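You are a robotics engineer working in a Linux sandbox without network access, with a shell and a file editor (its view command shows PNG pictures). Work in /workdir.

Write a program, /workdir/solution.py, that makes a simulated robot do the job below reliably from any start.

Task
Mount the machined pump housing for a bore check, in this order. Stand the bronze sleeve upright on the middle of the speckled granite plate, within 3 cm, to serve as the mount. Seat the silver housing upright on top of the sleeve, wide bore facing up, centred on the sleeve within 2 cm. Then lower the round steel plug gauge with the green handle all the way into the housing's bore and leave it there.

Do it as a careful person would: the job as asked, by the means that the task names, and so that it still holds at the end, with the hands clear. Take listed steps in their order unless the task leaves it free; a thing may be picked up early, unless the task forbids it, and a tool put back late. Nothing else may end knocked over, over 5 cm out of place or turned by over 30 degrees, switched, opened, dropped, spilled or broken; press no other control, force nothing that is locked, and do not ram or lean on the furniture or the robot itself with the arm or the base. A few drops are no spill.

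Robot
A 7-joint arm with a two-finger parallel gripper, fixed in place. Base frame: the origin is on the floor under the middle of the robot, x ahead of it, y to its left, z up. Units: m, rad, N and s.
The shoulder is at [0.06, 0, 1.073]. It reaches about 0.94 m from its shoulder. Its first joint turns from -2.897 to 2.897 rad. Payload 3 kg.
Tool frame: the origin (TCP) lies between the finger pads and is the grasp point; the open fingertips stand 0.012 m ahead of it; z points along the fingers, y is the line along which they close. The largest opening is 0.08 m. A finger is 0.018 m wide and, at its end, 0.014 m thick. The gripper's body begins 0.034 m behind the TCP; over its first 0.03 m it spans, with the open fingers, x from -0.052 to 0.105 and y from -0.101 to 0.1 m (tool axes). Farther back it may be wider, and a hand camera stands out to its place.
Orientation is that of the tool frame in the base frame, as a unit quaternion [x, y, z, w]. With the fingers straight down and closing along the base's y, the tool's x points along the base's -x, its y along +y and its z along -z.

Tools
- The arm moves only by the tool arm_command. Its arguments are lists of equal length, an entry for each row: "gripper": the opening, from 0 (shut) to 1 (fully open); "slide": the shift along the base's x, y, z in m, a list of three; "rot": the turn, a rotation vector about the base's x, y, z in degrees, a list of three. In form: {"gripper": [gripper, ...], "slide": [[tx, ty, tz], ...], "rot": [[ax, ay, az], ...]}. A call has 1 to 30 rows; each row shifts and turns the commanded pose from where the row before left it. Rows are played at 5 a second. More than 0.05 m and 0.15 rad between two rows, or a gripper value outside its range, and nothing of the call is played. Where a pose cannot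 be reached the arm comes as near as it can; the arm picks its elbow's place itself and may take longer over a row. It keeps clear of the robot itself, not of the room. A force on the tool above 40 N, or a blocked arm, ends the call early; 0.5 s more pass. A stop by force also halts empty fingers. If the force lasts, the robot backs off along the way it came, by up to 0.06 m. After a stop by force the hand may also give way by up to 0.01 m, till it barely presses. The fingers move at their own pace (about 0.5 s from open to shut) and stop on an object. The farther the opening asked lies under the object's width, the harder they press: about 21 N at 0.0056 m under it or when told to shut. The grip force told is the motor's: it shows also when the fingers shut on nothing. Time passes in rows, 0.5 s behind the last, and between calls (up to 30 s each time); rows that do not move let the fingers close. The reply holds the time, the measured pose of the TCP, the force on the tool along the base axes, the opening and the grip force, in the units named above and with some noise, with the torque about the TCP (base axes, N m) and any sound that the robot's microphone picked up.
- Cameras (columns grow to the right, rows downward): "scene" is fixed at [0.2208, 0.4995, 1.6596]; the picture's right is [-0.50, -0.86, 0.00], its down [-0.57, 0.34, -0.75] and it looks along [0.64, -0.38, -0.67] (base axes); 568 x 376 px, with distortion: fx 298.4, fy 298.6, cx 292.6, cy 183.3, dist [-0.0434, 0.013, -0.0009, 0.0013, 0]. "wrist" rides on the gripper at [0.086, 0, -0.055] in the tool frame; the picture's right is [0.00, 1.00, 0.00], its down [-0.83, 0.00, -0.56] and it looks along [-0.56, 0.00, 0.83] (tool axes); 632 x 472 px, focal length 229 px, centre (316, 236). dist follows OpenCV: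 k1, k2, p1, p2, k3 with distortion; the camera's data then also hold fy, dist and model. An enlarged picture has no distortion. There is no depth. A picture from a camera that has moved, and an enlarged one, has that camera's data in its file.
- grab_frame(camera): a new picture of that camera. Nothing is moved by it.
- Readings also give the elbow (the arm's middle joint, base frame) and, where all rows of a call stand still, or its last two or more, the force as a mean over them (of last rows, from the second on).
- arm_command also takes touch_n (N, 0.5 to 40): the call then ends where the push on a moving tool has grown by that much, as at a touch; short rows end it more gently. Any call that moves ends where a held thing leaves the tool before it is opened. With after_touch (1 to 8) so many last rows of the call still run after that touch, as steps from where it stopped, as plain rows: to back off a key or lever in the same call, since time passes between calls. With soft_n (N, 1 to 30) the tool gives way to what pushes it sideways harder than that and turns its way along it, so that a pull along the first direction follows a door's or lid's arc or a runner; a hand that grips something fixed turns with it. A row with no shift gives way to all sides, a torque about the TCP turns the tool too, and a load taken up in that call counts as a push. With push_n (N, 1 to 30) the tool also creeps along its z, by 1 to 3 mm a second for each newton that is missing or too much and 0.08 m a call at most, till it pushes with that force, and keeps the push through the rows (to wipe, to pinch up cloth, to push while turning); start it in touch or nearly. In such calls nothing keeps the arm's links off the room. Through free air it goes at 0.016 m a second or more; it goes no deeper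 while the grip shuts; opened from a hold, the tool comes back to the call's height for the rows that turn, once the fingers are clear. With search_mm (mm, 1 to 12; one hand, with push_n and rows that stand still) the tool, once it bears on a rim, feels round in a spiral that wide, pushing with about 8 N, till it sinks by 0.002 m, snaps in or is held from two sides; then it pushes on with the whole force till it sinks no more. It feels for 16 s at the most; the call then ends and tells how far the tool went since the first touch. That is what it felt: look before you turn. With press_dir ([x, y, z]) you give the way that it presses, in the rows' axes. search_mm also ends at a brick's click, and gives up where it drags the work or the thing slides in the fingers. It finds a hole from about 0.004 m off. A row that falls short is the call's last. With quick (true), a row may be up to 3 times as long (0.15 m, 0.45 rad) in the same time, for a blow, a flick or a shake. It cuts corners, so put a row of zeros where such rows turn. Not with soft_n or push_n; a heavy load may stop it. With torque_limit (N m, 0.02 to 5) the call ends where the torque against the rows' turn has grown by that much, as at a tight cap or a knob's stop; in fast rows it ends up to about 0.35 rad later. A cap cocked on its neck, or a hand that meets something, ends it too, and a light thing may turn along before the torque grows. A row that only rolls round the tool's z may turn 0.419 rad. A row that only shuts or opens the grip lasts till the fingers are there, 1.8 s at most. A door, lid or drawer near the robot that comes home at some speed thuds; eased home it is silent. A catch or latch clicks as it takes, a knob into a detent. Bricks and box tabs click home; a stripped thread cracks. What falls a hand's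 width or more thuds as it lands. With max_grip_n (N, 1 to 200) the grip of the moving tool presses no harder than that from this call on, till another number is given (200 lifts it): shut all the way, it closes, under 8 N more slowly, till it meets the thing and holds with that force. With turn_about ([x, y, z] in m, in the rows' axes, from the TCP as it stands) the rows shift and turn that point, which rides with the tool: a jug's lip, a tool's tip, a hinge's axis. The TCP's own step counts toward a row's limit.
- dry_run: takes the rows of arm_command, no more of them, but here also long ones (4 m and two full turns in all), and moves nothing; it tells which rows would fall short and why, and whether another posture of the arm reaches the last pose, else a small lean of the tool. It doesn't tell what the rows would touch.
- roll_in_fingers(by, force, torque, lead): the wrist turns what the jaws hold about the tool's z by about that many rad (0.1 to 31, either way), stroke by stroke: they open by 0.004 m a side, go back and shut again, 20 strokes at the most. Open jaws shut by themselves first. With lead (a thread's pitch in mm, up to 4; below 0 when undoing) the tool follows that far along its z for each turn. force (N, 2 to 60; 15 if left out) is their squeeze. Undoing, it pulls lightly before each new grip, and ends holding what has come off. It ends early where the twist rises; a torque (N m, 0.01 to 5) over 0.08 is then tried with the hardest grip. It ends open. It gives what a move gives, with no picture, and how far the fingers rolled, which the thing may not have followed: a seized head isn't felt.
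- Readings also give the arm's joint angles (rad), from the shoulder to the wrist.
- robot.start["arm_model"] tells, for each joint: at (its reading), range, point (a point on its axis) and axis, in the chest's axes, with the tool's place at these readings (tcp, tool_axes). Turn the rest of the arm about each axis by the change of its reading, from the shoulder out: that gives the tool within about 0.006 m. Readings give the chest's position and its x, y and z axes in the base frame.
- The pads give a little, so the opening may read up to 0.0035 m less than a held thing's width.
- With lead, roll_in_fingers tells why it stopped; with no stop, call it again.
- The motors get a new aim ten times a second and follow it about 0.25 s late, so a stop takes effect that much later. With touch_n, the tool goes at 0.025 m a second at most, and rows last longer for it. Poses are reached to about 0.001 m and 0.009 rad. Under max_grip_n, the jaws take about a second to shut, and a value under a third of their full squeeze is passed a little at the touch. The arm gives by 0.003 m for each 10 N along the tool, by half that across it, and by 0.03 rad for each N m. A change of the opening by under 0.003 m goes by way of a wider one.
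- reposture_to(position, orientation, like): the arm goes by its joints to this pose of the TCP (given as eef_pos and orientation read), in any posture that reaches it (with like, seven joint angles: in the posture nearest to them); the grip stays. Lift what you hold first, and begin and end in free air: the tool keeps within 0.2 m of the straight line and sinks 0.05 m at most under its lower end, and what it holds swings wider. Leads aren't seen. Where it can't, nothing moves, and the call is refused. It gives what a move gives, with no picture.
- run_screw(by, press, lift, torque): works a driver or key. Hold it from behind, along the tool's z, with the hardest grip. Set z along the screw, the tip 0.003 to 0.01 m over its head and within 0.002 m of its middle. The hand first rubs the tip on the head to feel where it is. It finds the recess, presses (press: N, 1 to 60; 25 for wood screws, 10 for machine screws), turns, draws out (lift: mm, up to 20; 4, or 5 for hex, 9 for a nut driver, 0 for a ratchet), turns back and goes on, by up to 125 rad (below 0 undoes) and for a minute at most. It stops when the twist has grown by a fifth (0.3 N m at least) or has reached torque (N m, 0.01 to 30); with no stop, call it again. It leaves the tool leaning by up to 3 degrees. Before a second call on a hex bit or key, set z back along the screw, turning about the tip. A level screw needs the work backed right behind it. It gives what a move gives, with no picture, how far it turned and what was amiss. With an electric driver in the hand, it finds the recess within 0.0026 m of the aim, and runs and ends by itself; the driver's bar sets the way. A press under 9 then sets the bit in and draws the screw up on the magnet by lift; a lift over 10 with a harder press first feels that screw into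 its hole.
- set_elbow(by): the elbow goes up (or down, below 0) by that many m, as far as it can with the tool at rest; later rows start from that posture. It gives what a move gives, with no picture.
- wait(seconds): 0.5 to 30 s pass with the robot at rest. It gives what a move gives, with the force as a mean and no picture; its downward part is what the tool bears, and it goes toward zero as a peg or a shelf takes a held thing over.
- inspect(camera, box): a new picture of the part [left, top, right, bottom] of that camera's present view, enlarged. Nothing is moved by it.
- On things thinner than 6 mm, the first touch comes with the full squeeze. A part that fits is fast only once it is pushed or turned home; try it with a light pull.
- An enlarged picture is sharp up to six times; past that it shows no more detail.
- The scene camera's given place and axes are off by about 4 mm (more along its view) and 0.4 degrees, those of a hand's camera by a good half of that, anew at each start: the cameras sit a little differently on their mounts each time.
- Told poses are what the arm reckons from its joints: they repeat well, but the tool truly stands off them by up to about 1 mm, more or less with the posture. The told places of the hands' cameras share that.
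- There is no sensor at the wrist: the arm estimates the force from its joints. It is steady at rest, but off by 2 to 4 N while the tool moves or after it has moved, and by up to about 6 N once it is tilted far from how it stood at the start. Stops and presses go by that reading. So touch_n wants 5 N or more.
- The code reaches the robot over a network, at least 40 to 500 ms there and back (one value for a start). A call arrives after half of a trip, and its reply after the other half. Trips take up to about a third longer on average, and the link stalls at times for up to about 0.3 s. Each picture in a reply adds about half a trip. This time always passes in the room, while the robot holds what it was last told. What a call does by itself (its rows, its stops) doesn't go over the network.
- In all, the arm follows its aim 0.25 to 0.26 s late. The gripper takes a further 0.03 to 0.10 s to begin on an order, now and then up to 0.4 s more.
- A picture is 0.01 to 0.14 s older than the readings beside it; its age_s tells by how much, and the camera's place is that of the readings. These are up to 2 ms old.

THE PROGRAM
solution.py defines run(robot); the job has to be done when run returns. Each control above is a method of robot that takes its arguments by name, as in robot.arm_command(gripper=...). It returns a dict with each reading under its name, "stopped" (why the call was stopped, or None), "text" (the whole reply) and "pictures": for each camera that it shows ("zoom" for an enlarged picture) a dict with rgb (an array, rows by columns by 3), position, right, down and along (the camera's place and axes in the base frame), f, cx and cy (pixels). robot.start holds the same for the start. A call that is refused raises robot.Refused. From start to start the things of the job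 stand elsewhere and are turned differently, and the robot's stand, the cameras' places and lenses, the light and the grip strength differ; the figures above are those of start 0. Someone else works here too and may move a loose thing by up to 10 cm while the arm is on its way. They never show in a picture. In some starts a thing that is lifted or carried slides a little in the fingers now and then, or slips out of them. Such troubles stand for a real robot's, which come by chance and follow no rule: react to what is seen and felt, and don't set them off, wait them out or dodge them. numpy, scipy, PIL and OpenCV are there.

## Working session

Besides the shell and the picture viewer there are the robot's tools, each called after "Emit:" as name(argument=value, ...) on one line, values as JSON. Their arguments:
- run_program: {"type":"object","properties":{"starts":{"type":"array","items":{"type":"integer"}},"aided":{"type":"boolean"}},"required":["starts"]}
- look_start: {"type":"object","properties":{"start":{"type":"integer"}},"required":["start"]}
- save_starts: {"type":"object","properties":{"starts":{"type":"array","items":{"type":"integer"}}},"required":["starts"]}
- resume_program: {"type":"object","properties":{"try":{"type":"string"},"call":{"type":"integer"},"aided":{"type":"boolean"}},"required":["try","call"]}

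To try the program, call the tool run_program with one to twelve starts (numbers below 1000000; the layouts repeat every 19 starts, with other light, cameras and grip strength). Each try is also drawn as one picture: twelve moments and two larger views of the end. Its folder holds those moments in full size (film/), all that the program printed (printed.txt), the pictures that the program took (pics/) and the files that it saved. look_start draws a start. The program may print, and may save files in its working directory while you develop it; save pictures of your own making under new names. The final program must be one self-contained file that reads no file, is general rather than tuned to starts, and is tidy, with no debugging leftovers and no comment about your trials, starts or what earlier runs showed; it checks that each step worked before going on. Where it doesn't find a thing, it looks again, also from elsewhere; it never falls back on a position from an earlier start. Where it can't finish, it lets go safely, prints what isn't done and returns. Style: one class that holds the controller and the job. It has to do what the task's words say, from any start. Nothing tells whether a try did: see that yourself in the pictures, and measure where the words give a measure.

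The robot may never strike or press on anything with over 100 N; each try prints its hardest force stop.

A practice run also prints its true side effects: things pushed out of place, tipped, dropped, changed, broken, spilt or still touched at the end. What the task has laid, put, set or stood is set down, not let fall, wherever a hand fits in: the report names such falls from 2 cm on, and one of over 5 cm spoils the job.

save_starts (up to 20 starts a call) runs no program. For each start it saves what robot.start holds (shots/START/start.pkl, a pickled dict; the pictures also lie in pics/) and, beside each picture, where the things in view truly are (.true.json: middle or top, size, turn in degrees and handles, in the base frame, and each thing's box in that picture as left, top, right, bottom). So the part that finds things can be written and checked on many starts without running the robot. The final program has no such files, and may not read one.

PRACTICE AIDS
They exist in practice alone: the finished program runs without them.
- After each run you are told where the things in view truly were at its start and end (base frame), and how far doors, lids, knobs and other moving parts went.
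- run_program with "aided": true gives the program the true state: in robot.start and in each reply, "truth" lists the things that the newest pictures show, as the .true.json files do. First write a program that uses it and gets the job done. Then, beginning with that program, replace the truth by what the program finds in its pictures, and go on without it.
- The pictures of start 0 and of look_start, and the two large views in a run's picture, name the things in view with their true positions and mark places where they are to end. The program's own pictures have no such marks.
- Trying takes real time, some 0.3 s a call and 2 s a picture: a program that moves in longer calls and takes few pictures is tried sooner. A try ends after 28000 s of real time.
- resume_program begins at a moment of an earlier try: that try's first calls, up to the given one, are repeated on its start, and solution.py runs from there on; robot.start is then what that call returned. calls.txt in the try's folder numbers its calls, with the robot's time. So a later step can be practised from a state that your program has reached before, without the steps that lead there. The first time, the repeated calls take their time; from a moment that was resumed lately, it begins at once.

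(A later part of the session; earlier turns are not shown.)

View /tmp/a.png

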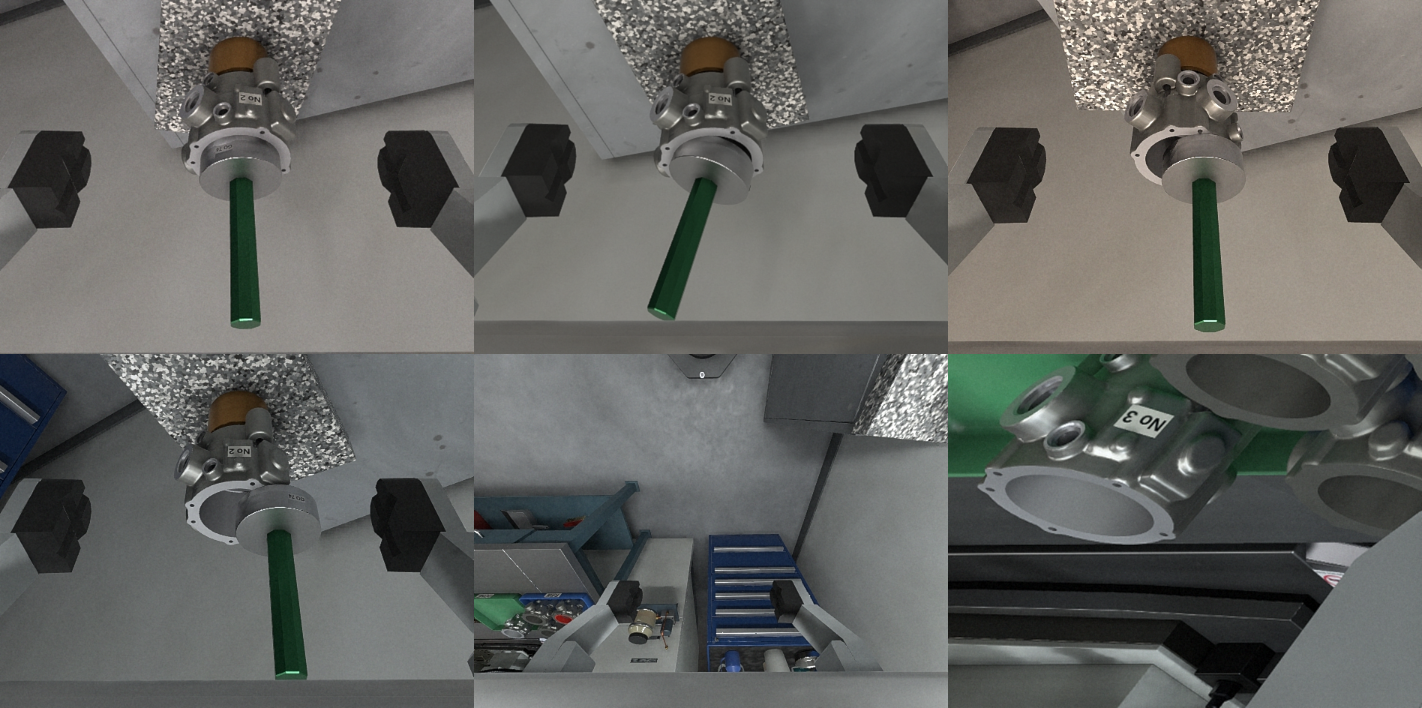

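```bash
cd /workdir; ls dev | tail -80; cp dev/sol_v046.py solution.py; cat solution.py | sed -n 1,480p
```

```text
base.py
cal.py
e1.py
e2.py
e3.py
ed.py
edit1.py
edit2.py
edit3.py
edit31.py
edit4.py
edit5.py
fallen.py
lv.py
mk_up.sh
o.png
sol_v018.py
sol_v020.py
sol_v028.py
sol_v030.py
sol_v033.py
sol_v037.py
sol_v041.py
sol_v043.py
sol_v046.py
t1.py
t104.py
t106.py
t106b.py
t110.py
t2.py
t210.py
t216.py
t3.py
t41.py
t43.py
t_disc.py
t_ins.py
t_slide.py
tf.py
thov.py
thov2.py
thov3.py
toff.py
util.py
vision.py
x_head.py
x_lay.py
x_slip.py
x_up.py
"""Stand the sleeve on the granite plate, seat the pump housing on it and lower the plug gauge in.

Everything is found with the wrist camera. A thing is described by its foot (the middle of its
underside) and its yaw. A step that goes wrong raises RuntimeError; the hand is then freed, the
bench is looked at again and the job goes on from the first step that doesn't hold.
"""
from collections import namedtuple
from types import SimpleNamespace

import cv2
import numpy as np
from scipy import ndimage
from scipy.optimize import least_squares
from scipy.spatial.transform import Rotation

UP = np.array([0.0, 0.0, 1.0])

# The robot.
SHOULDER = np.array([0.06, 0.0, 1.073])
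WRIST_LENGTH, WRIST_OFFSET, ARM_SPAN = 0.207, 0.088, 0.70
FREE_BEARING = 1.4
FULL_OPENING = 0.08
PAD_MIDDLE, PAD_SPACING = np.array([-0.0012, 0.0, 0.0033]), 0.092
FINGER_ROW = 290

# The bench and the parts.
BENCH = 0.9
PLATE_SIZE = np.array([0.2, 0.3, 0.05])
PLATE_TOP = BENCH + PLATE_SIZE[2]
SLEEVE = SimpleNamespace(height=0.054, radius=0.037, depth=0.02, opening=0.08, width=0.074, touch=5)
HOUSING = SimpleNamespace(height=0.088, radius=0.072, depth=0.021, opening=0.036, width=0.012, touch=12)
GAUGE = SimpleNamespace(height=0.125, radius=0.037, depth=0.025, opening=0.056, width=0.0205, touch=8)
PARTS = {"sleeve": SLEEVE, "housing": HOUSING, "gauge": GAUGE}
SLEEVE_TOP = PLATE_TOP + SLEEVE.height
RIM_TOP = SLEEVE_TOP + HOUSING.height
BORE_FLOOR = RIM_TOP - 0.052
RIM_RADII, WALL_RADIUS = (0.037, 0.047), 0.0425
BOLT_RADIUS, BOLT_ANGLES = 0.045, np.radians([34, 124, 209, 297, 329])
FREE_WALL_ANGLES = np.radians([45, 55, 135, 145])
DISC_RADIUS, DISC_HEIGHT, HANDLE_RADIUS = 0.0365, 0.024, 0.0103
FALLEN_TILT = np.radians(105)

# The job.
OUTCOMES = ("the sleeve stands on the middle of the plate", "the housing is seated on the sleeve",
            "the gauge is all the way in the bore")
CLEARANCE = 0.028
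SEARCH_PATTERN = ((0, 0.5), (0, 0.45), (0.5, 0.5), (1, 0.45), (0, 0.65), (-0.5, 0.5), (-1, 0.45), (0, 0.35))
ROUNDS, MISSES = 20, 6

Thing = namedtuple("Thing", "foot yaw score fallen", defaults=(0.0, 1.0, False))


# Geometry

def heading(angle):
    """Level unit vector(s) at the given angle(s) about the vertical."""
    return np.stack([np.cos(angle), np.sin(angle), np.zeros_like(angle, float)], -1)


def wrap(angle, period=2 * np.pi):
    return (angle + period / 2) % period - period / 2


def at_height(point, z):
    return np.array([point[0], point[1], z])


def bearing(point):
    return np.arctan2(point[1] - SHOULDER[1], point[0] - SHOULDER[0])


def apart(a, b):
    """Distance seen from above."""
    return np.linalg.norm((np.asarray(a) - b)[..., :2], axis=-1)


def circle(radius, z, count=36, phase=0.0):
    return radius * heading(phase + np.arange(count) * 2 * np.pi / count) + z * UP


def level_grid(centre, half, step):
    ticks = np.arange(-round(half / step), round(half / step) + 1) * step
    x, y = np.meshgrid(ticks, ticks)
    return np.dstack([x, y, 0 * x]) + centre


def turned(points, yaw):
    return points @ Rotation.from_euler("z", yaw).as_matrix().T


def support(plate, points):
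    """Height of the surface under the points."""
    local = turned(points - plate.foot, -plate.yaw)[..., :2]
    return np.where((np.abs(local) < PLATE_SIZE[:2] / 2).all(-1), PLATE_TOP, BENCH)


def placed(points, thing):
    """Where points of a standing part, given from its foot, are in the base frame.

    The foot of a fallen gauge is under the middle of its handle, and its yaw points to the free end.
    """
    if not thing.fallen:
        return points + thing.foot
    return Rotation.from_euler("ZY", [thing.yaw, FALLEN_TILT]).apply(points - 0.075 * UP) + thing.foot + 0.023 * UP


def upper_points(name, thing):
    """Points along a thing's upper edges, to keep clear of."""
    if name == "plate":
        return turned(level_grid(UP, 0.5, 0.05).reshape(-1, 3) * PLATE_SIZE, thing.yaw) + thing.foot
    edges = {"sleeve": [(SLEEVE.radius, SLEEVE.height)],
             "housing": [(RIM_RADII[1], HOUSING.height), (HOUSING.radius, HOUSING.height - 0.012)],
             "gauge": [(HANDLE_RADIUS, GAUGE.height), (GAUGE.radius, DISC_HEIGHT)]}[name]
    return placed(np.vstack([circle(*edge) for edge in edges]), thing)


def tool_frame(yaw, lean):
    """Fingers down and leaning forward along the yaw, with the camera behind them."""
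    return Rotation.from_euler("ZY", [yaw, np.pi - lean])


def in_reach(position, fingers):
    """Whether the arm can hold the tool at a position with its fingers along a direction."""
    wrist = position - WRIST_LENGTH * fingers - SHOULDER
    along, across = (wrist * fingers).sum(-1), np.linalg.norm(np.cross(wrist, fingers), axis=-1)
    return np.hypot(along, across - WRIST_OFFSET) < ARM_SPAN


def least_lean(position, yaw):
    """The smallest forward lean with which the arm reaches a position."""
    leans = np.radians(np.arange(60))
    reached = in_reach(position, np.outer(np.sin(leans), heading(yaw)) - np.outer(np.cos(leans), UP))
    return leans[reached.argmax() if reached.any() else -1]


def drawn_in(position, rotation):
    """A pose moved toward the shoulder as far as it takes to be in reach."""
    nearer = position - np.outer(np.arange(0, 0.3, 0.005), heading(bearing(position)))
    return nearer[in_reach(nearer, rotation.apply(UP)).argmax()], rotation


def hand_gap(position, rotation, opening, points):
    """Least distance from the open hand to the points; below 0 where it would hit one."""
    local = rotation.inv().apply(points - position)
    local[:, 1] = np.abs(local[:, 1])
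    boxes = (([-0.01, opening / 2, -1], [0.01, opening / 2 + 0.02, 0.012]),
             ([-0.052, -1, -1], [0.105, 0.101, -0.034]))
    return min(np.maximum(low - local, local - high).max(1).min() for low, high in boxes)


# Pictures

def project(view, points):
    """Pixels of base-frame points; those behind the camera land far outside the picture."""
    offset = points - view.position
    depth = np.maximum(offset @ view.axes[2], 1e-4)[..., None]
    return np.clip(view.centre + view.f * (offset @ view.axes[:2].T) / depth, -1e4, 1e4)


def unproject(view, pixels, z):
    """Where the rays through the pixels meet the level plane at height z."""
    ray = (pixels - view.centre) / view.f @ view.axes[:2] + view.axes[2]
    return view.position + ray * (z - view.position[2]) / np.minimum(ray[..., 2:], -1e-3)


def within(view, pixels):
    """Which of the pixels are clear of the picture's border."""
    rows, columns = view.colours.shape[:2]
    return ((pixels > 1) & (pixels < [columns - 2, rows - 2])).all(1)


def same_place(view, foot, other, height):
    """Whether a view can't tell two places of a part apart; it is least sure along its line of sight."""
    sight = foot + height * UP - view.position
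    across = np.linalg.norm(np.cross(other - foot, sight)) / np.linalg.norm(sight)
    return across < 0.005 and np.linalg.norm(other - foot) < 0.018


def sample(view, image, points):
    """Values of an image of this view at a 2-D array of base-frame points."""
    pixels = project(view, points).astype(np.float32)
    return cv2.remap(image.astype(np.float32), pixels, None, cv2.INTER_LINEAR, borderMode=cv2.BORDER_REPLICATE)


def blur(image, sigma):
    return cv2.GaussianBlur(image, (0, 0), sigma)


def shade(view):
    return np.log(view.colours.mean(2))


def bronze_mask(view):
    red, green, blue = cv2.split(blur(view.colours, 0.7))
    return (red > 1.3 * blue) & (red - green > 0.25 * (red - blue)) & (green > 0.95 * blue)


def green_mask(view):
    red, green, blue = cv2.split(blur(view.colours, 0.7))
    return (green > 1.25 * red) & (green > 1.1 * blue)


def filled(view, pixels):
    """Mask of the convex hull of some pixels."""
    mask = np.zeros(view.colours.shape[:2], np.uint8)
    return cv2.fillConvexPoly(mask, cv2.convexHull(np.round(pixels).astype(np.int32)), 1) > 0


def outlines(mask, least_area):
    """Outer contours of a mask's largest patches."""
    mask = cv2.morphologyEx(mask.astype(np.uint8), cv2.MORPH_CLOSE, np.ones((5, 5), np.uint8))
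    contours, _ = cv2.findContours(mask, cv2.RETR_EXTERNAL, cv2.CHAIN_APPROX_NONE)
    areas = [cv2.contourArea(cv2.convexHull(contour)) for contour in contours]
    return [contours[i][:, 0] for i in np.argsort(areas)[::-1][:5] if areas[i] > least_area]


def overlap(view, outline, corners):
    """How well a convex body's silhouette and a patch agree, from 0 to 1."""
    body, patch = filled(view, project(view, corners)), filled(view, outline)
    return (body & patch).sum() / (body | patch).sum()


def fit_silhouette(view, outline, shape, guess):
    """Parameters with which a convex body, shape(parameters) -> corners, follows a contour."""
    pixels = outline[within(view, outline)]
    if len(pixels) < 12:
        return np.array(guess)

    def gaps(parameters):
        corners = project(view, shape(parameters))
        corners = corners[cv2.convexHull(corners.astype(np.float32), returnPoints=False)[:, 0]]
        normals = (np.roll(corners, -1, 0) - corners) @ [[0, -1], [1, 0]]
        normals /= np.linalg.norm(normals, axis=1, keepdims=True) + 1e-9
        return (pixels @ normals.T - (corners * normals).sum(1)).max(1) + 0.5

    for loss in ("soft_l1", "cauchy"):
        guess = least_squares(gaps, guess, loss=loss, f_scale=0.5 + 0.002 * len(outline), x_scale="jac",
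                              max_nfev=25).x
    return guess


def fit_end(view, outline, z, radius, far, sides=72):
    """Middle and yaw of a standing prism's end at height z, from the near or far edge of its patch."""
    points = unproject(view, outline, z)
    outward = apart(points, view.position) * (1 if far else -1)
    tip = points[outward.argmax()]
    edge = points[outward > outward.max() - 0.8 * radius]
    guess = tip + (view.position - tip) / max(apart(tip, view.position), 1e-6) * (radius if far else -radius)
    sector = 2 * np.pi / sides

    def gaps(parameters):
        x, y = (edge[:, :2] - parameters[:2]).T
        askew = wrap(np.arctan2(y, x) - parameters[2] - sector / 2, sector)
        return np.hypot(x, y) * np.cos(askew) - radius * np.cos(sector / 2)

    best = min((least_squares(gaps, [*guess[:2], yaw], loss="soft_l1", f_scale=0.0003, x_scale=[1, 1, 100])
                for yaw in np.arange(3) * sector / 3), key=lambda fit: fit.cost)
    return at_height(best.x, z), best.x[2]


def pad_offset(view, position, rotation):
    """How far from their true place the camera sees the open finger pads (tool axes), or None."""
    brightness = blur(view.colours.mean(2), 0.8)
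    middles, areas = [], []
    for side in (-1, 1):
        column, row = project(view, position + rotation.apply([0.004, side * PAD_SPACING / 2, 0])).astype(int)
        window = brightness[row - 50:row + 50, column - 45:column + 45]
        dark = window < np.percentile(window, [5, 60]) @ [0.6, 0.4]
        patches, _ = ndimage.label(ndimage.binary_opening(dark, np.ones((3, 3))))
        pad = np.argwhere(patches == patches[50, 45])[:, ::-1]
        middles.append(pad.mean(0) + [column - 45, row - 50])
        areas.append(len(pad))
    if max(areas) > min(1.15 * min(areas), 3000):
        return None
    depth = PAD_SPACING * view.f / np.linalg.norm(middles[0] - middles[1])
    ray = (np.mean(middles, 0) - view.centre) / view.f @ view.axes[:2] + view.axes[2]
    return rotation.inv().apply(view.position + depth * ray - position) - PAD_MIDDLE


# Finding things

def find_plate(view, near, spread, hidden=None):
    """Match the plate's outline to the speckled area; hidden: corners of a body that may cover it."""
    step = 0.004
    grid = level_grid(at_height(near, PLATE_TOP), spread + 0.2, step / 2)
    top = sample(view, shade(view), grid)
    gy, gx = np.gradient(np.clip(blur(top, 0.7) - blur(top, 2), -0.08, 0.08))
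    xx, xy, yy = blur(gx * gx, 3), blur(gx * gy, 3), blur(gy * gy, 3)
    grain = np.sqrt(np.maximum((xx + yy) / 2 - np.hypot((xx - yy) / 2, xy), 0))
    seen = ~ndimage.binary_dilation(bronze_mask(view), iterations=6, border_value=1)
    seen[FINGER_ROW:] = False
    if hidden is not None:
        seen &= ~filled(view, project(view, hidden))
    votes = (np.clip((grain - 0.013) / 0.005, -1, 1) * sample(view, seen, grid))[::2, ::2]
    box = np.vstack([circle(0.5 ** 0.5, z, 4, np.pi / 4) for z in (0, 1)]) * PLATE_SIZE
    found = []
    for yaw in np.radians(np.arange(0, 180, 3)):
        corners = unproject(view, project(view, turned(box, yaw) + at_height(near, BENCH)), PLATE_TOP)
        cells = np.round(((corners - near)[:, :2] / step + 60) * 16).astype(np.int32)
        pattern = cv2.fillConvexPoly(np.zeros((121, 121), np.float32), cv2.convexHull(cells), 1, shift=4)
        match = cv2.filter2D(votes, -1, pattern, borderType=cv2.BORDER_CONSTANT)
        foot = at_height(grid[::2, ::2].reshape(-1, 3)[match.argmax()], BENCH)
        found.append((match.max(), Thing(foot, yaw, match.max() / pattern.sum())))
    plate = max(found, key=lambda pair: pair[0])[1]
    return plate if plate.score > 0.35 else None


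def find_sleeves(view, things):
    """Bronze patches shaped like the standing sleeve."""
    body = np.vstack([circle(SLEEVE.radius, z) for z in (0, SLEEVE.height)])
    for outline in outlines(bronze_mask(view), 150):
        for z in (BENCH, PLATE_TOP):
            guess = unproject(view, (outline.min(0) + outline.max(0)) / 2, z + SLEEVE.height / 2)
            foot = at_height(fit_silhouette(view, outline, lambda xy: body + at_height(xy, z), guess[:2]), z)
            if support(things["plate"], foot) == z:
                yield Thing(foot, score=overlap(view, outline, body + foot))


def fit_fallen_gauge(view, outline, z):
    """The ways in which a green patch may be the handle of a gauge that lies on its side at height z.

    Their score is marked down, as the length of handle that the disc leaves in view is free in the fit.
    """
    def handle(parameters):
        x, y, yaw, length = parameters
        ends = np.vstack([circle(HANDLE_RADIUS, h, 16) for h in (GAUGE.height, GAUGE.height - length)])
        return placed(ends, Thing(np.array([x, y, z]), yaw, fallen=True))

    points = unproject(view, outline, z + 2 * HANDLE_RADIUS)
    middle = points.mean(0)
    along = np.linalg.svd(points - middle, full_matrices=False)[2][0]
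    for yaw in np.arctan2(along[1], along[0]) + np.array([0, np.pi]):
        fit = fit_silhouette(view, outline, handle, [*middle[:2], yaw, 0.09])
        score = overlap(view, outline, handle(fit))
        if 0.04 < fit[3] < 0.11 and score > 0.85:
            yield Thing(at_height(fit, z), fit[2], 0.9 * score, fallen=True)


def find_gauges(view, things):
    """Green patches shaped like the gauge's eight-sided handle."""
    levels = {BENCH, PLATE_TOP, things["gauge"].foot[2] if "gauge" in things else BENCH}
    for outline in outlines(green_mask(view), 40):
        for z in levels:
            top, yaw = fit_end(view, outline, z + GAUGE.height, HANDLE_RADIUS, far=True, sides=8)
            foot = at_height(top, z)
            handle = np.vstack([circle(HANDLE_RADIUS, h, 8, yaw) for h in (DISC_HEIGHT, GAUGE.height)])
            if support(things["plate"], foot) == min(z, PLATE_TOP):
                yield Thing(foot, yaw, overlap(view, outline, handle + foot))
            if z <= PLATE_TOP and within(view, outline).all():
                yield from (gauge for gauge in fit_fallen_gauge(view, outline, z)
                            if support(things["plate"], gauge.foot) == z)


def handle_top(view, axis, low):
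    """Height at which the green handle ends on the vertical through a point, or None."""
    heights = low + np.arange(0, 0.13, 0.0005)
    green = sample(view, green_mask(view), (at_height(axis, 0) + np.outer(heights, UP))[None])[0] > 0.5
    if green.sum() < 30:
        return None
    end = heights[green][-1]
    return end - HANDLE_RADIUS * abs(view.position[2] - end) / apart(view.position, axis)


def rim_votes(view, centre, spread, step=0.002):
    """For each point of a level grid, how well edges follow both circles of the rim round it."""
    grid = level_grid(centre, spread + RIM_RADII[1], step)
    gy, gx = np.gradient(blur(sample(view, shade(view), grid), 0.7))
    power = gx * gx + gy * gy + 0.012 ** 2
    straight, slanted = (gx * gx - gy * gy) / power, 2 * gx * gy / power
    x, y, _ = np.moveaxis(level_grid(0, RIM_RADII[1] + 2 * step, step), 2, 0)
    votes = []
    for radius in RIM_RADII:
        band = np.exp(-((np.hypot(x, y) - radius) / step) ** 2 + 2j * np.arctan2(y, x))
        band /= np.abs(band).sum()
        votes.append(cv2.filter2D(straight, -1, band.real) + cv2.filter2D(slanted, -1, band.imag))
    return grid, np.sqrt(np.clip(votes, 0, 1).prod(0))


def fit_circles(view, centre, radii, share=1.0):
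    """The middle of level circular edges, refined on the share of them that faces the camera."""
    image = blur(np.log(view.colours), 0.8)
    x, y, _ = view.position - centre
    angles = np.arctan2(y, x) + share * np.linspace(-np.pi, np.pi, 120)
    spokes, radii = np.tile(heading(angles), (len(radii), 1)), np.repeat(radii, len(angles))
    for window in (0.004, 0.002, 0.0012):
        steps = np.linspace(-window, window, 33)
        points = centre + (radii[:, None] + steps)[..., None] * spokes[:, None]
        slope = np.linalg.norm(np.gradient(sample(view, image, points), steps, axis=1), axis=2)
        peak = slope.argmax(1)
        sharp = (peak > 0) & (peak < 32) & (slope.max(1) > 25)
        if sharp.sum() < 20:
            break
        edge = points[np.arange(len(peak)), peak][sharp]
        fit = least_squares(lambda xy: apart(edge[:, :2], xy) - radii[sharp], centre[:2], loss="cauchy",
                            f_scale=window / 6, x_scale=0.001)
        centre = at_height(fit.x, centre[2])
    return centre


def bolt_pattern(view, centre):
    """The housing's yaw from the bolt holes in its rim, and the share of them that is seen."""
    angles = np.radians(np.arange(360))
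    radii = BOLT_RADIUS + np.linspace(-0.001, 0.001, 5)
    ring = sample(view, shade(view), centre + radii[:, None, None] * heading(angles)).mean(0)
    ring = ndimage.uniform_filter1d(ring, 3, mode="wrap")
    holes = np.clip((ndimage.median_filter(ring, 15, mode="wrap") - ring) / 0.25, 0, 1)
    match = np.mean([np.roll(holes, -round(np.degrees(angle))) for angle in BOLT_ANGLES], 0)
    match = ndimage.uniform_filter1d(match, 3, mode="wrap")
    return angles[match.argmax()], match.max()


def find_housings(view, things):
    """Level rims like the housing's: on the bench, on the plate or on the sleeve."""
    for z in (BENCH, PLATE_TOP, SLEEVE_TOP):
        rim = z + HOUSING.height
        middle = unproject(view, np.array(view.colours.shape[1::-1]) / 2, rim)
        grid, votes = rim_votes(view, middle, min(0.7, 500 / view.f * np.linalg.norm(middle - view.position)))
        votes[support(things["plate"], grid) != min(z, PLATE_TOP)] = 0
        for _ in range(3):
            peak = grid.reshape(-1, 3)[votes.argmax()]
            if votes.max() > 0.25:
                centre = fit_circles(view, peak, RIM_RADII)
                yaw, holes = bolt_pattern(view, centre)
                yield Thing(at_height(centre, z), yaw, (votes.max() + holes) / 2)
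            votes[apart(grid, peak) < 0.03] = 0


FINDERS = {"sleeve": (find_sleeves, 0.85), "housing": (find_housings, 0.55), "gauge": (find_gauges, 0.3)}


def candidates(name, view, things, doubt=1.0):
    """What may be the named part in a view, best first; a doubt under 1 lets weaker matches pass."""
    finder, least = FINDERS[name]
    return sorted((thing for thing in finder(view, things) if thing.score > least * doubt),
                  key=lambda thing: -thing.score)


class BoreCheck:
    """Drives the arm and does the job."""

    def __init__(self, robot):
        self.robot = robot
        self.reply = robot.start
        self.setbacks = (RuntimeError, ValueError, cv2.error, robot.Refused)
        self.gripper = 1.0
        self.greys, self.camera_offsets = [], []
        self.things = {}
        self.homes = {}
        self.load = None
        self.misses = dict.fromkeys(PARTS, 0)
        self.done = 0

    # Moving

    @property
    def position(self):
        return np.array(self.reply["eef_pos"])

    @property
    def rotation(self):
        return Rotation.from_quat(self.reply["orientation"])

    def play(self, slides, turns, **options):
        """Play rows; raises if the load is lost on the way."""
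        self.reply = self.robot.arm_command(gripper=[self.gripper] * len(slides), slide=np.array(slides).tolist(),
                                            rot=np.degrees(turns).tolist(), **options)
        if self.load and self.reply["opening"] < self.load.width - 0.005:
            name, self.load = self.load.name, None
            raise RuntimeError(f"the {name} slipped out of the fingers")

    def hold_still(self, rows, **options):
        self.play(np.zeros((rows, 3)), np.zeros((rows, 3)), **options)

    def set_opening(self, opening):
        self.gripper = opening / FULL_OPENING
        self.hold_still(3)

    def move(self, *poses, step=0.045, **options):
        """Go through (position, rotation) poses on straight legs. True if the last one is reached."""
        path = [(self.position, self.rotation)]
```

```bash
cd /workdir; cat dev/sol_v046.py | sed -n 480,960p
```

```text
        path = [(self.position, self.rotation)]
        for position, rotation in poses:
            start, frame = path[-1]
            turn = (rotation * frame.inv()).as_rotvec()
            count = 1 + int(max(np.linalg.norm(position - start) / step, np.linalg.norm(turn) / 0.12))
            path += [(start + share * (position - start), Rotation.from_rotvec(share * turn) * frame)
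                     for share in np.arange(1, count + 1) / count]
        for first in range(1, len(path), 30):
            positions, rotations = zip((self.position, self.rotation), *path[first:first + 30])
            self.play(np.diff(positions, axis=0),
                      [(after * before.inv()).as_rotvec() for before, after in zip(rotations, rotations[1:])],
                      **options)
            if (self.reply["stopped"] or np.linalg.norm(self.position - positions[-1]) > 0.004
                    or (self.rotation * rotations[-1].inv()).magnitude() > 0.04):
                return False
        return True

    def lower(self, z, touch, step=0.02):
        """Go straight down to a height. True if nothing is met on the way."""
        for _ in range(4):
            before = self.position
            if self.move((at_height(before, z), self.rotation), step=step, touch_n=touch):
                return True
            if before[2] - self.position[2] < 0.003 or self.position[2] < z + 0.004:
                break
        return False

    def rock(self, pivot, upright, tilt):
        """Press down lightly while tilting round a narrow cone, which lets a close fit slide in."""
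        share = np.linspace(0, 1, 29)
        cone = tilt * np.sin(np.pi * share)[:, None] * heading(7 * np.pi * share)
        turns = np.diff(cone, axis=0, prepend=[(self.rotation * upright.inv()).as_rotvec()])
        self.play(0 * turns, turns, push_n=12, press_dir=[0, 0, -1], turn_about=pivot.tolist())

    def obstacles(self, but=None):
        return np.vstack([BENCH * UP] + [upper_points(name, thing) for name, thing in self.things.items()
                                         if name != but])

    def travel(self, position, rotation):
        """Take the empty hand to a pose, passing over all that stands on the bench."""
        height = max(self.obstacles()[:, 2].max(), BENCH + GAUGE.height) + 0.06
        for _ in range(2):
            above = [drawn_in(at_height(point, max(point[2], height)), frame)
                     for point, frame in ((self.position, self.rotation), (position, rotation))]
            if self.move(*above, (position, rotation)):
                return
            self.unwind(bearing(position))
        raise RuntimeError("the arm can't get there")

    def unwind(self, angle):
        """Bring the arm into an easy posture, high over the bench."""
        rest = at_height(SHOULDER, 1.3) + 0.5 * heading(bearing(self.position))
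        self.move((self.position + 0.03 * UP, self.rotation), (rest, self.rotation))
        self.reply = self.robot.reposture_to(
            position=(at_height(SHOULDER, 1.3) + 0.5 * heading(angle)).tolist(),
            orientation=tool_frame(angle, 0).as_quat().tolist(), like=[angle, -0.3, 0, 1.7, 0, 1.4, 0])

    def carry(self, foot, yaw):
        """Bring the load's foot over a point, no higher than it takes to clear what is in the way."""
        load, shares = self.load, np.linspace(0, 1, 13)
        end = tool_frame(yaw, load.lean)
        turn = (end * self.rotation.inv()).as_rotvec()
        rotations = Rotation.from_rotvec(np.outer(shares, turn)) * self.rotation
        start = self.position - self.rotation.apply(load.grip)
        feet = start + np.outer(shares, foot - start)
        grips = rotations.apply(load.grip)
        points = self.obstacles(but=load.name)
        under_load = apart(feet[:, None], points) < PARTS[load.name].radius + 0.035
        under_hand = apart((feet + grips)[:, None], points) < 0.16
        floor = np.maximum(np.where(under_load, points[:, 2], BENCH + 0.02),
                           np.where(under_hand, points[:, 2] - grips[:, 2:], BENCH)).max(1) + CLEARANCE
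        floor[-1] = max(floor[-1], foot[2])
        feet[:, 2] = (floor - apart(feet[:, None], feet)).max(1)
        legs = [(position, rotations[i]) for i, position in enumerate(feet + grips)]
        if not self.move(*legs, step=0.02):
            raise RuntimeError(f"the arm was held up with the {load.name}")

    # Looking

    def view_of(self, reply, camera):
        """A picture with the colour cast and the error of the camera's mounting taken out."""
        picture = reply["pictures"][camera]
        rgb = picture["rgb"].astype(np.float32) + 8
        view = SimpleNamespace(position=np.array(picture["position"]), f=picture["f"], colours=rgb,
                               axes=np.array([picture[axis] for axis in ("right", "down", "along")]),
                               centre=np.array([picture["cx"], picture["cy"]]) - 0.5)
        if camera == "wrist" and self.gripper == 1:
            self.greys.append(np.median(rgb[:FINGER_ROW], (0, 1)))
            offset = pad_offset(view, self.position, self.rotation)
            if offset is not None and np.linalg.norm(offset) < 0.012:
                self.camera_offsets.append(offset)
        if self.camera_offsets:
            view.position -= self.rotation.apply(np.median(self.camera_offsets, 0))
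        view.colours = rgb / np.median(self.greys, 0)
        return view

    def look(self):
        return self.view_of(self.robot.grab_frame(camera="wrist"), "wrist")

    def zoom(self, view, foot, radius, height):
        """An enlarged picture of an upright cylinder of space."""
        pixels = project(view, np.vstack([circle(radius, z) for z in (0, height)]) + foot)
        size = np.array(view.colours.shape[1::-1])
        low = np.clip(pixels.min(0), 0, size - 40)
        box = np.r_[low, np.clip(pixels.max(0), low + 40, size)].astype(int).tolist()
        return self.view_of(self.robot.inspect(camera="wrist", box=box), "zoom")

    def look_at(self, point, back, above):
        """Take a picture with the open hand above a point and somewhat short of it."""
        yaw = bearing(point)
        position = point - min(back, apart(point, SHOULDER) - 0.33) * heading(yaw) + above * UP
        self.gripper = 1.0
        self.travel(position, tool_frame(yaw, least_lean(position, yaw)))
        return self.look()

    def spot(self, name, view, doubt=1.0):
        """Find a part in a view and make sure of it in an enlarged picture. None if it isn't there."""
        part = PARTS[name]
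        for guess in candidates(name, view, self.things, doubt=0.6)[:3]:
            enlarged = self.zoom(view, guess.foot, part.radius + 0.025, part.height + 0.01)
            found = candidates(name, enlarged, self.things, doubt)
            if found:
                self.things[name] = found[0]
                return found[0]
        return None

    def survey(self, names):
        """Look over the bench, from one side after another, until the named things are found."""
        missing = list(names)
        ahead = np.clip(bearing(self.position), -1, 1)
        inward = -np.copysign(1, ahead)
        for swing, distance in SEARCH_PATTERN:
            if self.things:
                ahead = np.mean([bearing(thing.foot) for thing in self.things.values()])
            direction = np.clip(ahead + inward * swing, -FREE_BEARING, FREE_BEARING)
            middle = at_height(SHOULDER, BENCH) + (distance + 0.1) * heading(direction)
            view = self.look_at(middle, 0.1, 0.41)
            if "plate" in missing:
                guess = find_plate(view, middle, 0.5)
                plate = guess and find_plate(view, guess.foot, 0.05)
                if plate:
                    self.things["plate"] = plate
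                if not plate or plate.score < 0.8:
                    continue
                missing.remove("plate")
            missing = [name for name in missing if not self.spot(name, view)]
            if not missing:
                return
        if "plate" in missing or len(missing) == len(names):
            raise RuntimeError("not found: " + ", ".join(missing))

    def examine(self, name):
        """Look at a part from close above; search the bench if it isn't where it was."""
        for _ in range(4):
            if name not in self.things:
                self.survey([name])
            expected = self.things[name].foot
            view = self.look_at(expected, 0.035, PARTS[name].height + 0.11)
            thing = self.spot(name, view)
            if not thing:
                del self.things[name]
            elif apart(thing.foot, expected) < 0.03:
                return thing
        raise RuntimeError(f"no clear view of the {name}")

    def sight(self, name, side):
        """Find the part at the top of the stack again, with the load held off to one side of it."""
        expected = self.things[name].foot
        yaw = bearing(expected)
        for distance in (0.1, 0.15):
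            self.carry(expected + PARTS[name].height * UP + distance * side - 0.02 * heading(yaw), yaw)
            thing = self.spot(name, self.look(), doubt=0.8)
            if thing and np.linalg.norm(thing.foot - expected) < 0.012:
                return thing.foot + PARTS[name].height * UP
        raise RuntimeError(f"the {name} has left its place")

    def handle_end(self):
        """The height at which the held gauge's handle ends."""
        top = handle_top(self.look(), self.position, self.position[2] - 0.08)
        if top is None:
            raise RuntimeError("the handle isn't seen between the fingers")
        return top

    def disc_error(self, mouth, foot):
        """How far the held gauge, with its foot at this height, is from being right over the bore."""
        view = self.zoom(self.look(), mouth, 0.055, 0.03)
        disc = fit_circles(view, at_height(self.position, foot + DISC_HEIGHT), [DISC_RADIUS])
        return at_height(disc - fit_circles(view, mouth, RIM_RADII[1:], share=0.6), 0)

    def check_plate(self, view, hidden=None):
        """The middle of the plate's top; the plate is found again in case it has been moved."""
        known = self.things["plate"]
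        plate = find_plate(view, known.foot, 0.12, hidden)
        if not plate:
            del self.things["plate"]
            raise RuntimeError("the plate isn't where it was")
        if apart(plate.foot, known.foot) > 0.022:
            self.things["plate"] = plate
        return at_height(self.things["plate"].foot, PLATE_TOP)

    def review(self):
        """Look at the plate from the side and count the steps that hold."""
        foot = self.things["plate"].foot
        view = self.look_at(foot, 0.22, 0.35)
        stack = np.vstack([circle(HOUSING.radius, z - BENCH) for z in (SLEEVE_TOP, RIM_TOP)]) + foot
        middle = self.check_plate(view, hidden=stack)
        view = self.zoom(view, middle, 0.085, 0.26)
        bronze = outlines(bronze_mask(view), 400)
        if not bronze:
            return 0
        mount, _ = fit_end(view, bronze[0], PLATE_TOP, SLEEVE.radius, far=False)
        seated = [thing for thing in candidates("housing", view, self.things) if thing.foot[2] == SLEEVE_TOP]
        if not seated and not any(apart(thing.foot, mount) < 0.01 for thing in candidates("sleeve", view, self.things)):
            return 0
        self.things["sleeve"] = Thing(mount)
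        if not seated:
            return int(apart(mount, middle) < 0.018)
        housing = self.things["housing"] = seated[0]
        top = handle_top(view, housing.foot, RIM_TOP + 0.02) if "gauge" in self.homes else None
        if top:
            self.things["gauge"] = Thing(at_height(housing.foot, top - GAUGE.height))
        if apart(mount, middle) > 0.026:
            return 0
        if apart(housing.foot, mount) > (0.018 if top else 0.012):
            return 1
        return 3 if top and top - GAUGE.height < BORE_FLOOR + 0.003 else 2

    # Handling

    def plan_grip(self, name, goal):
        """Choose a grip that is clear of the other things and in reach both here and at the goal."""
        thing, part = self.things[name], PARTS[name]
        ahead, points = bearing(thing.foot), self.obstacles(but=name)
        if name == "housing":
            ways = [(wall + side, WALL_RADIUS * heading(wall))
                    for wall in thing.yaw + FREE_WALL_ANGLES for side in (-np.pi / 2, np.pi / 2)]
        elif name == "gauge":
            ways = [(thing.yaw + (flat + 0.5) * np.pi / 4, np.zeros(3)) for flat in range(8)]
        else:
            ways = [(ahead + swing, np.zeros(3)) for swing in np.radians(np.arange(-90, 91, 15))]
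        plans = []
        for yaw, offset in ways:
            swing = abs(wrap(yaw - ahead))
            offset = offset + (part.height - part.depth) * UP
            position = thing.foot + offset
            there = goal + turned(offset, bearing(goal) - yaw)
            lean = max(least_lean(position + 0.06 * UP, yaw), least_lean(there + 0.06 * UP, bearing(goal)))
            rotation = tool_frame(yaw, lean)
            crowding = max(0, 0.015 - hand_gap(position, rotation, part.opening, points))
            if swing < 1.8 and lean < 0.7:
                plans.append(SimpleNamespace(origin=thing.foot, offset=offset, yaw=yaw, rotation=rotation,
                                             cost=lean + 0.25 * swing + 30 * crowding))
        if not plans:
            raise RuntimeError(f"the {name} is out of reach")
        return sorted(plans, key=lambda plan: plan.cost)[self.misses[name] % min(3, len(plans))]

    def approach(self, name, goal):
        """Bring the open fingers just over a part that is seen to be still there. Gives the grip's plan."""
        part, doubted = PARTS[name], []
        for _ in range(4):
            thing = self.examine(name)
            if thing.fallen:
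                self.stand_up(thing)
                continue
            plan = self.plan_grip(name, goal)
            self.gripper = part.opening / FULL_OPENING
            ready = thing.foot + plan.offset + (part.depth + 0.03) * UP
            self.travel(at_height(ready, max(ready[2], BENCH + GAUGE.height + 0.02)), plan.rotation)
            self.lower(ready[2], touch=8)
            view = self.look()
            seen = candidates(name, view, self.things, doubt=0.7)
            if (any(same_place(view, other.foot, thing.foot, part.height) for other in seen)
                    or any(apart(foot, thing.foot) < 0.003 for foot in doubted)):
                self.move((ready, plan.rotation))
                return plan
            doubted.append(thing.foot)
            if seen:
                self.things[name] = seen[0]
        raise RuntimeError(f"the {name} doesn't stay in place")

    def grip(self, name):
        """Shut the fingers, and make sure by their opening that they hold the part."""
        self.set_opening(0)
        if abs(self.reply["opening"] - PARTS[name].width) > 0.004:
            self.set_opening(PARTS[name].opening)
            raise RuntimeError(f"no proper grip on the {name}")

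    def pick(self, name, goal):
        """Grip a part where it stands. After a miss, the next best grip is taken."""
        part = PARTS[name]
        try:
            plan = self.approach(name, goal)
            self.lower((plan.origin + plan.offset)[2], touch=7)
            if self.position[2] > plan.origin[2] + part.height - 0.012:
                raise RuntimeError(f"the fingers don't get down round the {name}")
            self.grip(name)
        except RuntimeError:
            self.misses[name] += 1
            raise
        fingers, ahead = self.rotation.apply(UP), heading(plan.yaw)
        grip = self.rotation.inv().apply(self.position - plan.origin)
        grip[1] = plan.rotation.inv().apply(plan.offset)[1]
        self.load = SimpleNamespace(name=name, origin=plan.origin, yaw=plan.yaw, width=self.reply["opening"],
                                    lean=np.arctan2(fingers @ ahead, -fingers @ UP), grip=grip)
        self.homes.setdefault(name, plan.origin)

    def release(self, foot):
        """Ease the grip, open the hand and draw it straight up from the part that stands at this foot."""
        load, self.load = self.load, None
        self.things[load.name] = Thing(foot)
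        self.set_opening(min(load.width + 0.004, FULL_OPENING))
        self.set_opening(PARTS[load.name].opening)
        self.move((self.position + 0.05 * UP, self.rotation), step=0.015)

    def set_down(self, foot, yaw):
        """Stand the load at a place and let go once it is borne."""
        self.carry(foot, yaw)
        rest = (foot + self.rotation.apply(self.load.grip))[2]
        self.lower(rest + 0.003, PARTS[self.load.name].touch, step=0.004)
        if self.lower(rest - 0.012, PARTS[self.load.name].touch, step=0.003) or self.position[2] > rest + 0.03:
            raise RuntimeError(f"the {self.load.name} found no footing")
        self.release(foot)

    def plan_fallen_grip(self, gauge, hold, opening):
        """The most upright tool frame in which the fingers can close across the fallen gauge's handle."""
        points = self.obstacles()
        frames = [tool_frame(yaw, np.radians(lean)) * Rotation.from_euler("x", np.radians(side))
                  for yaw in gauge.yaw + np.array([0, np.pi]) if abs(wrap(yaw - bearing(hold))) < 2
                  for lean in range(-30, 26, 5) for side in range(-25, 26, 5)]
        frames = [frame for frame in frames
                  if in_reach(hold, frame.apply(UP)) and hand_gap(hold, frame, opening, points) > 0.002]
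        if not frames:
            raise RuntimeError("the hand can't get at the fallen gauge")
        return min(frames, key=lambda frame: frame.apply(UP)[2])

    def stand_up(self, gauge):
        """Lift the fallen gauge by the end of its handle, so that it swings down, and stand it at its home."""
        hold, opening = placed((GAUGE.height - GAUGE.depth) * UP, gauge), 0.034
        rotation = self.plan_fallen_grip(gauge, hold + 0.004 * UP, opening)
        fingers = rotation.apply(UP)
        self.gripper = opening / FULL_OPENING
        self.travel(*drawn_in(hold + 0.12 * UP, rotation))
        self.move((hold - 0.025 * fingers, rotation), (hold, rotation), step=0.005, touch_n=7)
        if np.linalg.norm(self.position - hold) > 0.012:
            raise RuntimeError("the fingers don't get down round the fallen gauge")
        self.move((self.position - 0.004 * fingers, rotation))
        self.grip("gauge")
        self.move(drawn_in(self.position + 0.14 * UP, rotation), step=0.012)
        home = self.homes.setdefault("gauge", gauge.foot)
        yaw = bearing(home)
        lean = least_lean(home + 0.16 * UP, yaw)
        self.load = SimpleNamespace(name="gauge", origin=home, yaw=yaw, width=self.reply["opening"], lean=lean,
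                                    grip=tool_frame(yaw, lean).inv().apply(0.107 * UP))
        self.set_down(home, yaw)

    def put_back(self):
        origin = self.load.origin
        place = origin if origin[2] <= PLATE_TOP else self.homes[self.load.name]
        self.set_down(place, self.load.yaw + bearing(place) - bearing(origin))

    def let_go(self):
        """Stand the load on whatever is beneath it."""
        self.lower(BENCH, PARTS[self.load.name].touch, step=0.004)
        self.release(self.position - self.rotation.apply(self.load.grip))

    def free_hand(self):
        """Get rid of any load without dropping it, and draw the fingers up."""
        for way in (self.put_back, self.put_back, self.let_go):
            try:
                if self.load:
                    way()
            except self.setbacks as setback:
                print("Setback while freeing the hand:", setback)
        self.move((self.position + 0.04 * UP, self.rotation), step=0.02)

    def unstack(self, *names):
        """Take those of the named parts that are on the stack back to where they came from."""
        for name in names:
            if name in self.homes and name in self.things and self.things[name].foot[2] > PLATE_TOP + 0.01:
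                self.pick(name, self.homes[name])
                self.set_down(self.homes[name], bearing(self.homes[name]))

    def aim_and_lower(self, mouth, foot, upright):
        """Hold the gauge just over the bore, line it up by sight and lower it till it is borne."""
        hang = self.position[2] - foot
        self.move((at_height(self.position, RIM_TOP + 0.005 + hang), upright), step=0.008)
        self.move((self.position - self.disc_error(mouth, self.position[2] - hang), self.rotation))
        self.lower(BORE_FLOOR + hang - 0.005, touch=6, step=0.003)

    def feed_in(self, mouth, length):
        """Work the held gauge, of this length, down the bore. Gives the height that its foot gets to."""
        upright = self.rotation
        before, foot = np.inf, self.handle_end() - length
        for attempt in range(16):
            if foot < BORE_FLOOR + 0.0012 or max(before, foot) < BORE_FLOOR + 0.003:
                break
            if foot < RIM_TOP - 0.002 or attempt % 2:
                tilt = np.radians(3 if before - foot < 0.002 else 2)
                self.rock((foot + DISC_HEIGHT / 2 - self.position[2]) * UP, upright, tilt)
            elif attempt % 6 == 4:
                self.hold_still(5, push_n=10, search_mm=5, press_dir=[0, 0, -1])
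            else:
                self.aim_and_lower(mouth, foot, upright)
            before, foot = foot, self.handle_end() - length
        return foot

    # The steps

    def stand_sleeve(self):
        self.unstack("gauge", "housing")
        middle = at_height(self.things["plate"].foot, PLATE_TOP)
        yaw = bearing(middle)
        self.pick("sleeve", middle)
        self.carry(middle - 0.05 * heading(yaw) + 0.08 * UP, yaw)
        self.set_down(self.check_plate(self.look()), yaw)

    def seat_housing(self):
        self.unstack("gauge")
        seat = at_height(self.things["sleeve"].foot, SLEEVE_TOP)
        yaw = bearing(seat)
        self.pick("housing", seat)
        seat = self.sight("sleeve", side=-np.sign(self.load.grip[1]) * heading(yaw + np.pi / 2))
        self.set_down(seat, yaw)

    def lower_gauge(self):
        mouth = at_height(self.things["housing"].foot, RIM_TOP)
        yaw = bearing(mouth)
        self.pick("gauge", mouth)
        length = self.handle_end() - self.load.origin[2]
        if self.load.origin[2] <= PLATE_TOP:
            left = heading(yaw + np.pi / 2)
            mouth = self.sight("housing", side=np.copysign(1, (self.position - mouth) @ left) * left)
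            self.carry(mouth, yaw)
        foot = self.feed_in(mouth, length)
        if foot > RIM_TOP - 0.005:
            raise RuntimeError("the gauge doesn't go in")
        self.release(at_height(mouth, foot))

    def run(self):
        steps = (self.stand_sleeve, self.seat_housing, self.lower_gauge)
        for rounds_left in reversed(range(ROUNDS)):
            try:
                if "plate" not in self.things:
                    self.survey(["plate", *(name for name in PARTS if name not in self.things)])
                self.done = self.review() if self.homes else 0
                if self.done == len(steps) or not rounds_left or max(self.misses.values()) >= MISSES:
                    break
                steps[self.done]()
            except self.setbacks as setback:
                print("Setback:", setback, self.position)
                self.free_hand()
        for number, outcome in enumerate(OUTCOMES):
            print("Done:" if number < self.done else "NOT done:", outcome)


def run(robot):
    BoreCheck(robot).run()
```

```bash
cd /workdir; cat dev/x_slip.py; cat dev/lv.py; cat dev/ed.py; ls; ls runs 2>/dev/null | tail; ls tries 2>/dev/null | tail
```

```text
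class Slip(BoreCheck):
    fired=False
    def carry(self,foot,yaw):
        k=round(np.degrees(bearing(self.robot.start['eef_pos'])))
        name,off=CASES.get(k,(None,0))
        if not self.fired and self.load.name==name and apart(foot,self.things['sleeve'].foot)<0.01:
            self.fired=True
            d=at_height(self.position-self.rotation.apply(self.load.grip)-foot,0); d/=np.linalg.norm(d)
            super().carry(foot+off*d,yaw); self.load=None
            self.set_opening(PARTS[name].opening); print('STAGED',name,off)
            g=self.robot.grab_frame(camera='wrist'); print([(x['name'][-7:],x['centre'],x['tilt']) for x in g['truth'] if x['name'][-5:] in ('gauge','using','leeve')])
            raise RuntimeError('staged slip')
        super().carry(foot,yaw)
def run(robot):
    Slip(robot).run()
"""Logged views of a run, calibrated like the program does."""
import sys,glob,os; sys.path[:0]=['/workdir','/workdir/dev']
from solution import *
from util import load,sheet
from PIL import Image
np.set_printoptions(suppress=True,precision=4,linewidth=220)
CAM=np.array([[0,1,0],[-.83,0,-.56],[-.56,0,.83]]); CAM=CAM/np.linalg.norm(CAM,axis=1)[:,None]
def run_views(d):
    c=BoreCheck(SimpleNamespace(start=None,Refused=KeyError)); out={}
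    for p in sorted(glob.glob(f'/workdir/runs/{d}/pics/*.png')):
        n,cam=os.path.basename(p)[:-4].split('_')
        if cam=='scene' or n=='000': continue
        pic=load(p)
        if cam=='wrist':
            A=np.array([pic[k] for k in ('right','down','along')])
            R=Rotation.from_matrix(A.T@CAM); pos=pic['position']-R.apply([.086,0,-.055])
            c.reply=dict(eef_pos=pos,orientation=R.as_quat())
            c.gripper=1.0 if len(c.greys)<3 else 0
        v=c.view_of(dict(pictures={cam:pic}),cam); v.rgb=pic['rgb']; v.tcp=c.position; v.cam=cam; v.R=c.rotation
        out[int(n)]=v
    return out
def P(x,y,yaw): return {'plate':SimpleNamespace(foot=np.array([x,y,.9]),yaw=np.radians(yaw))}
def show(r): return [(t.foot.round(4).tolist(),round(float(t.score),2)) for t in r]
class Ed:
    def __init__(s,p='/workdir/solution.py'): s.p=p; s.s=open(p).read()
    def rep(s,a,b):
        assert s.s.count(a)==1,(s.s.count(a),a)
        s.s=s.s.replace(a,b)
    def between(s,a,b,new):
        i=s.s.index(a); j=s.s.index(b,i); s.s=s.s[:i]+new+s.s[j:]
    def save(s): open(s.p,'w').write(s.s)
dev
pics
runs
shots
solution.py
start0
043_start106
044_start106
045_start1
046_start1
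047_start1
048_start1
049_start0
049_start1
049_start2
049_start3
```

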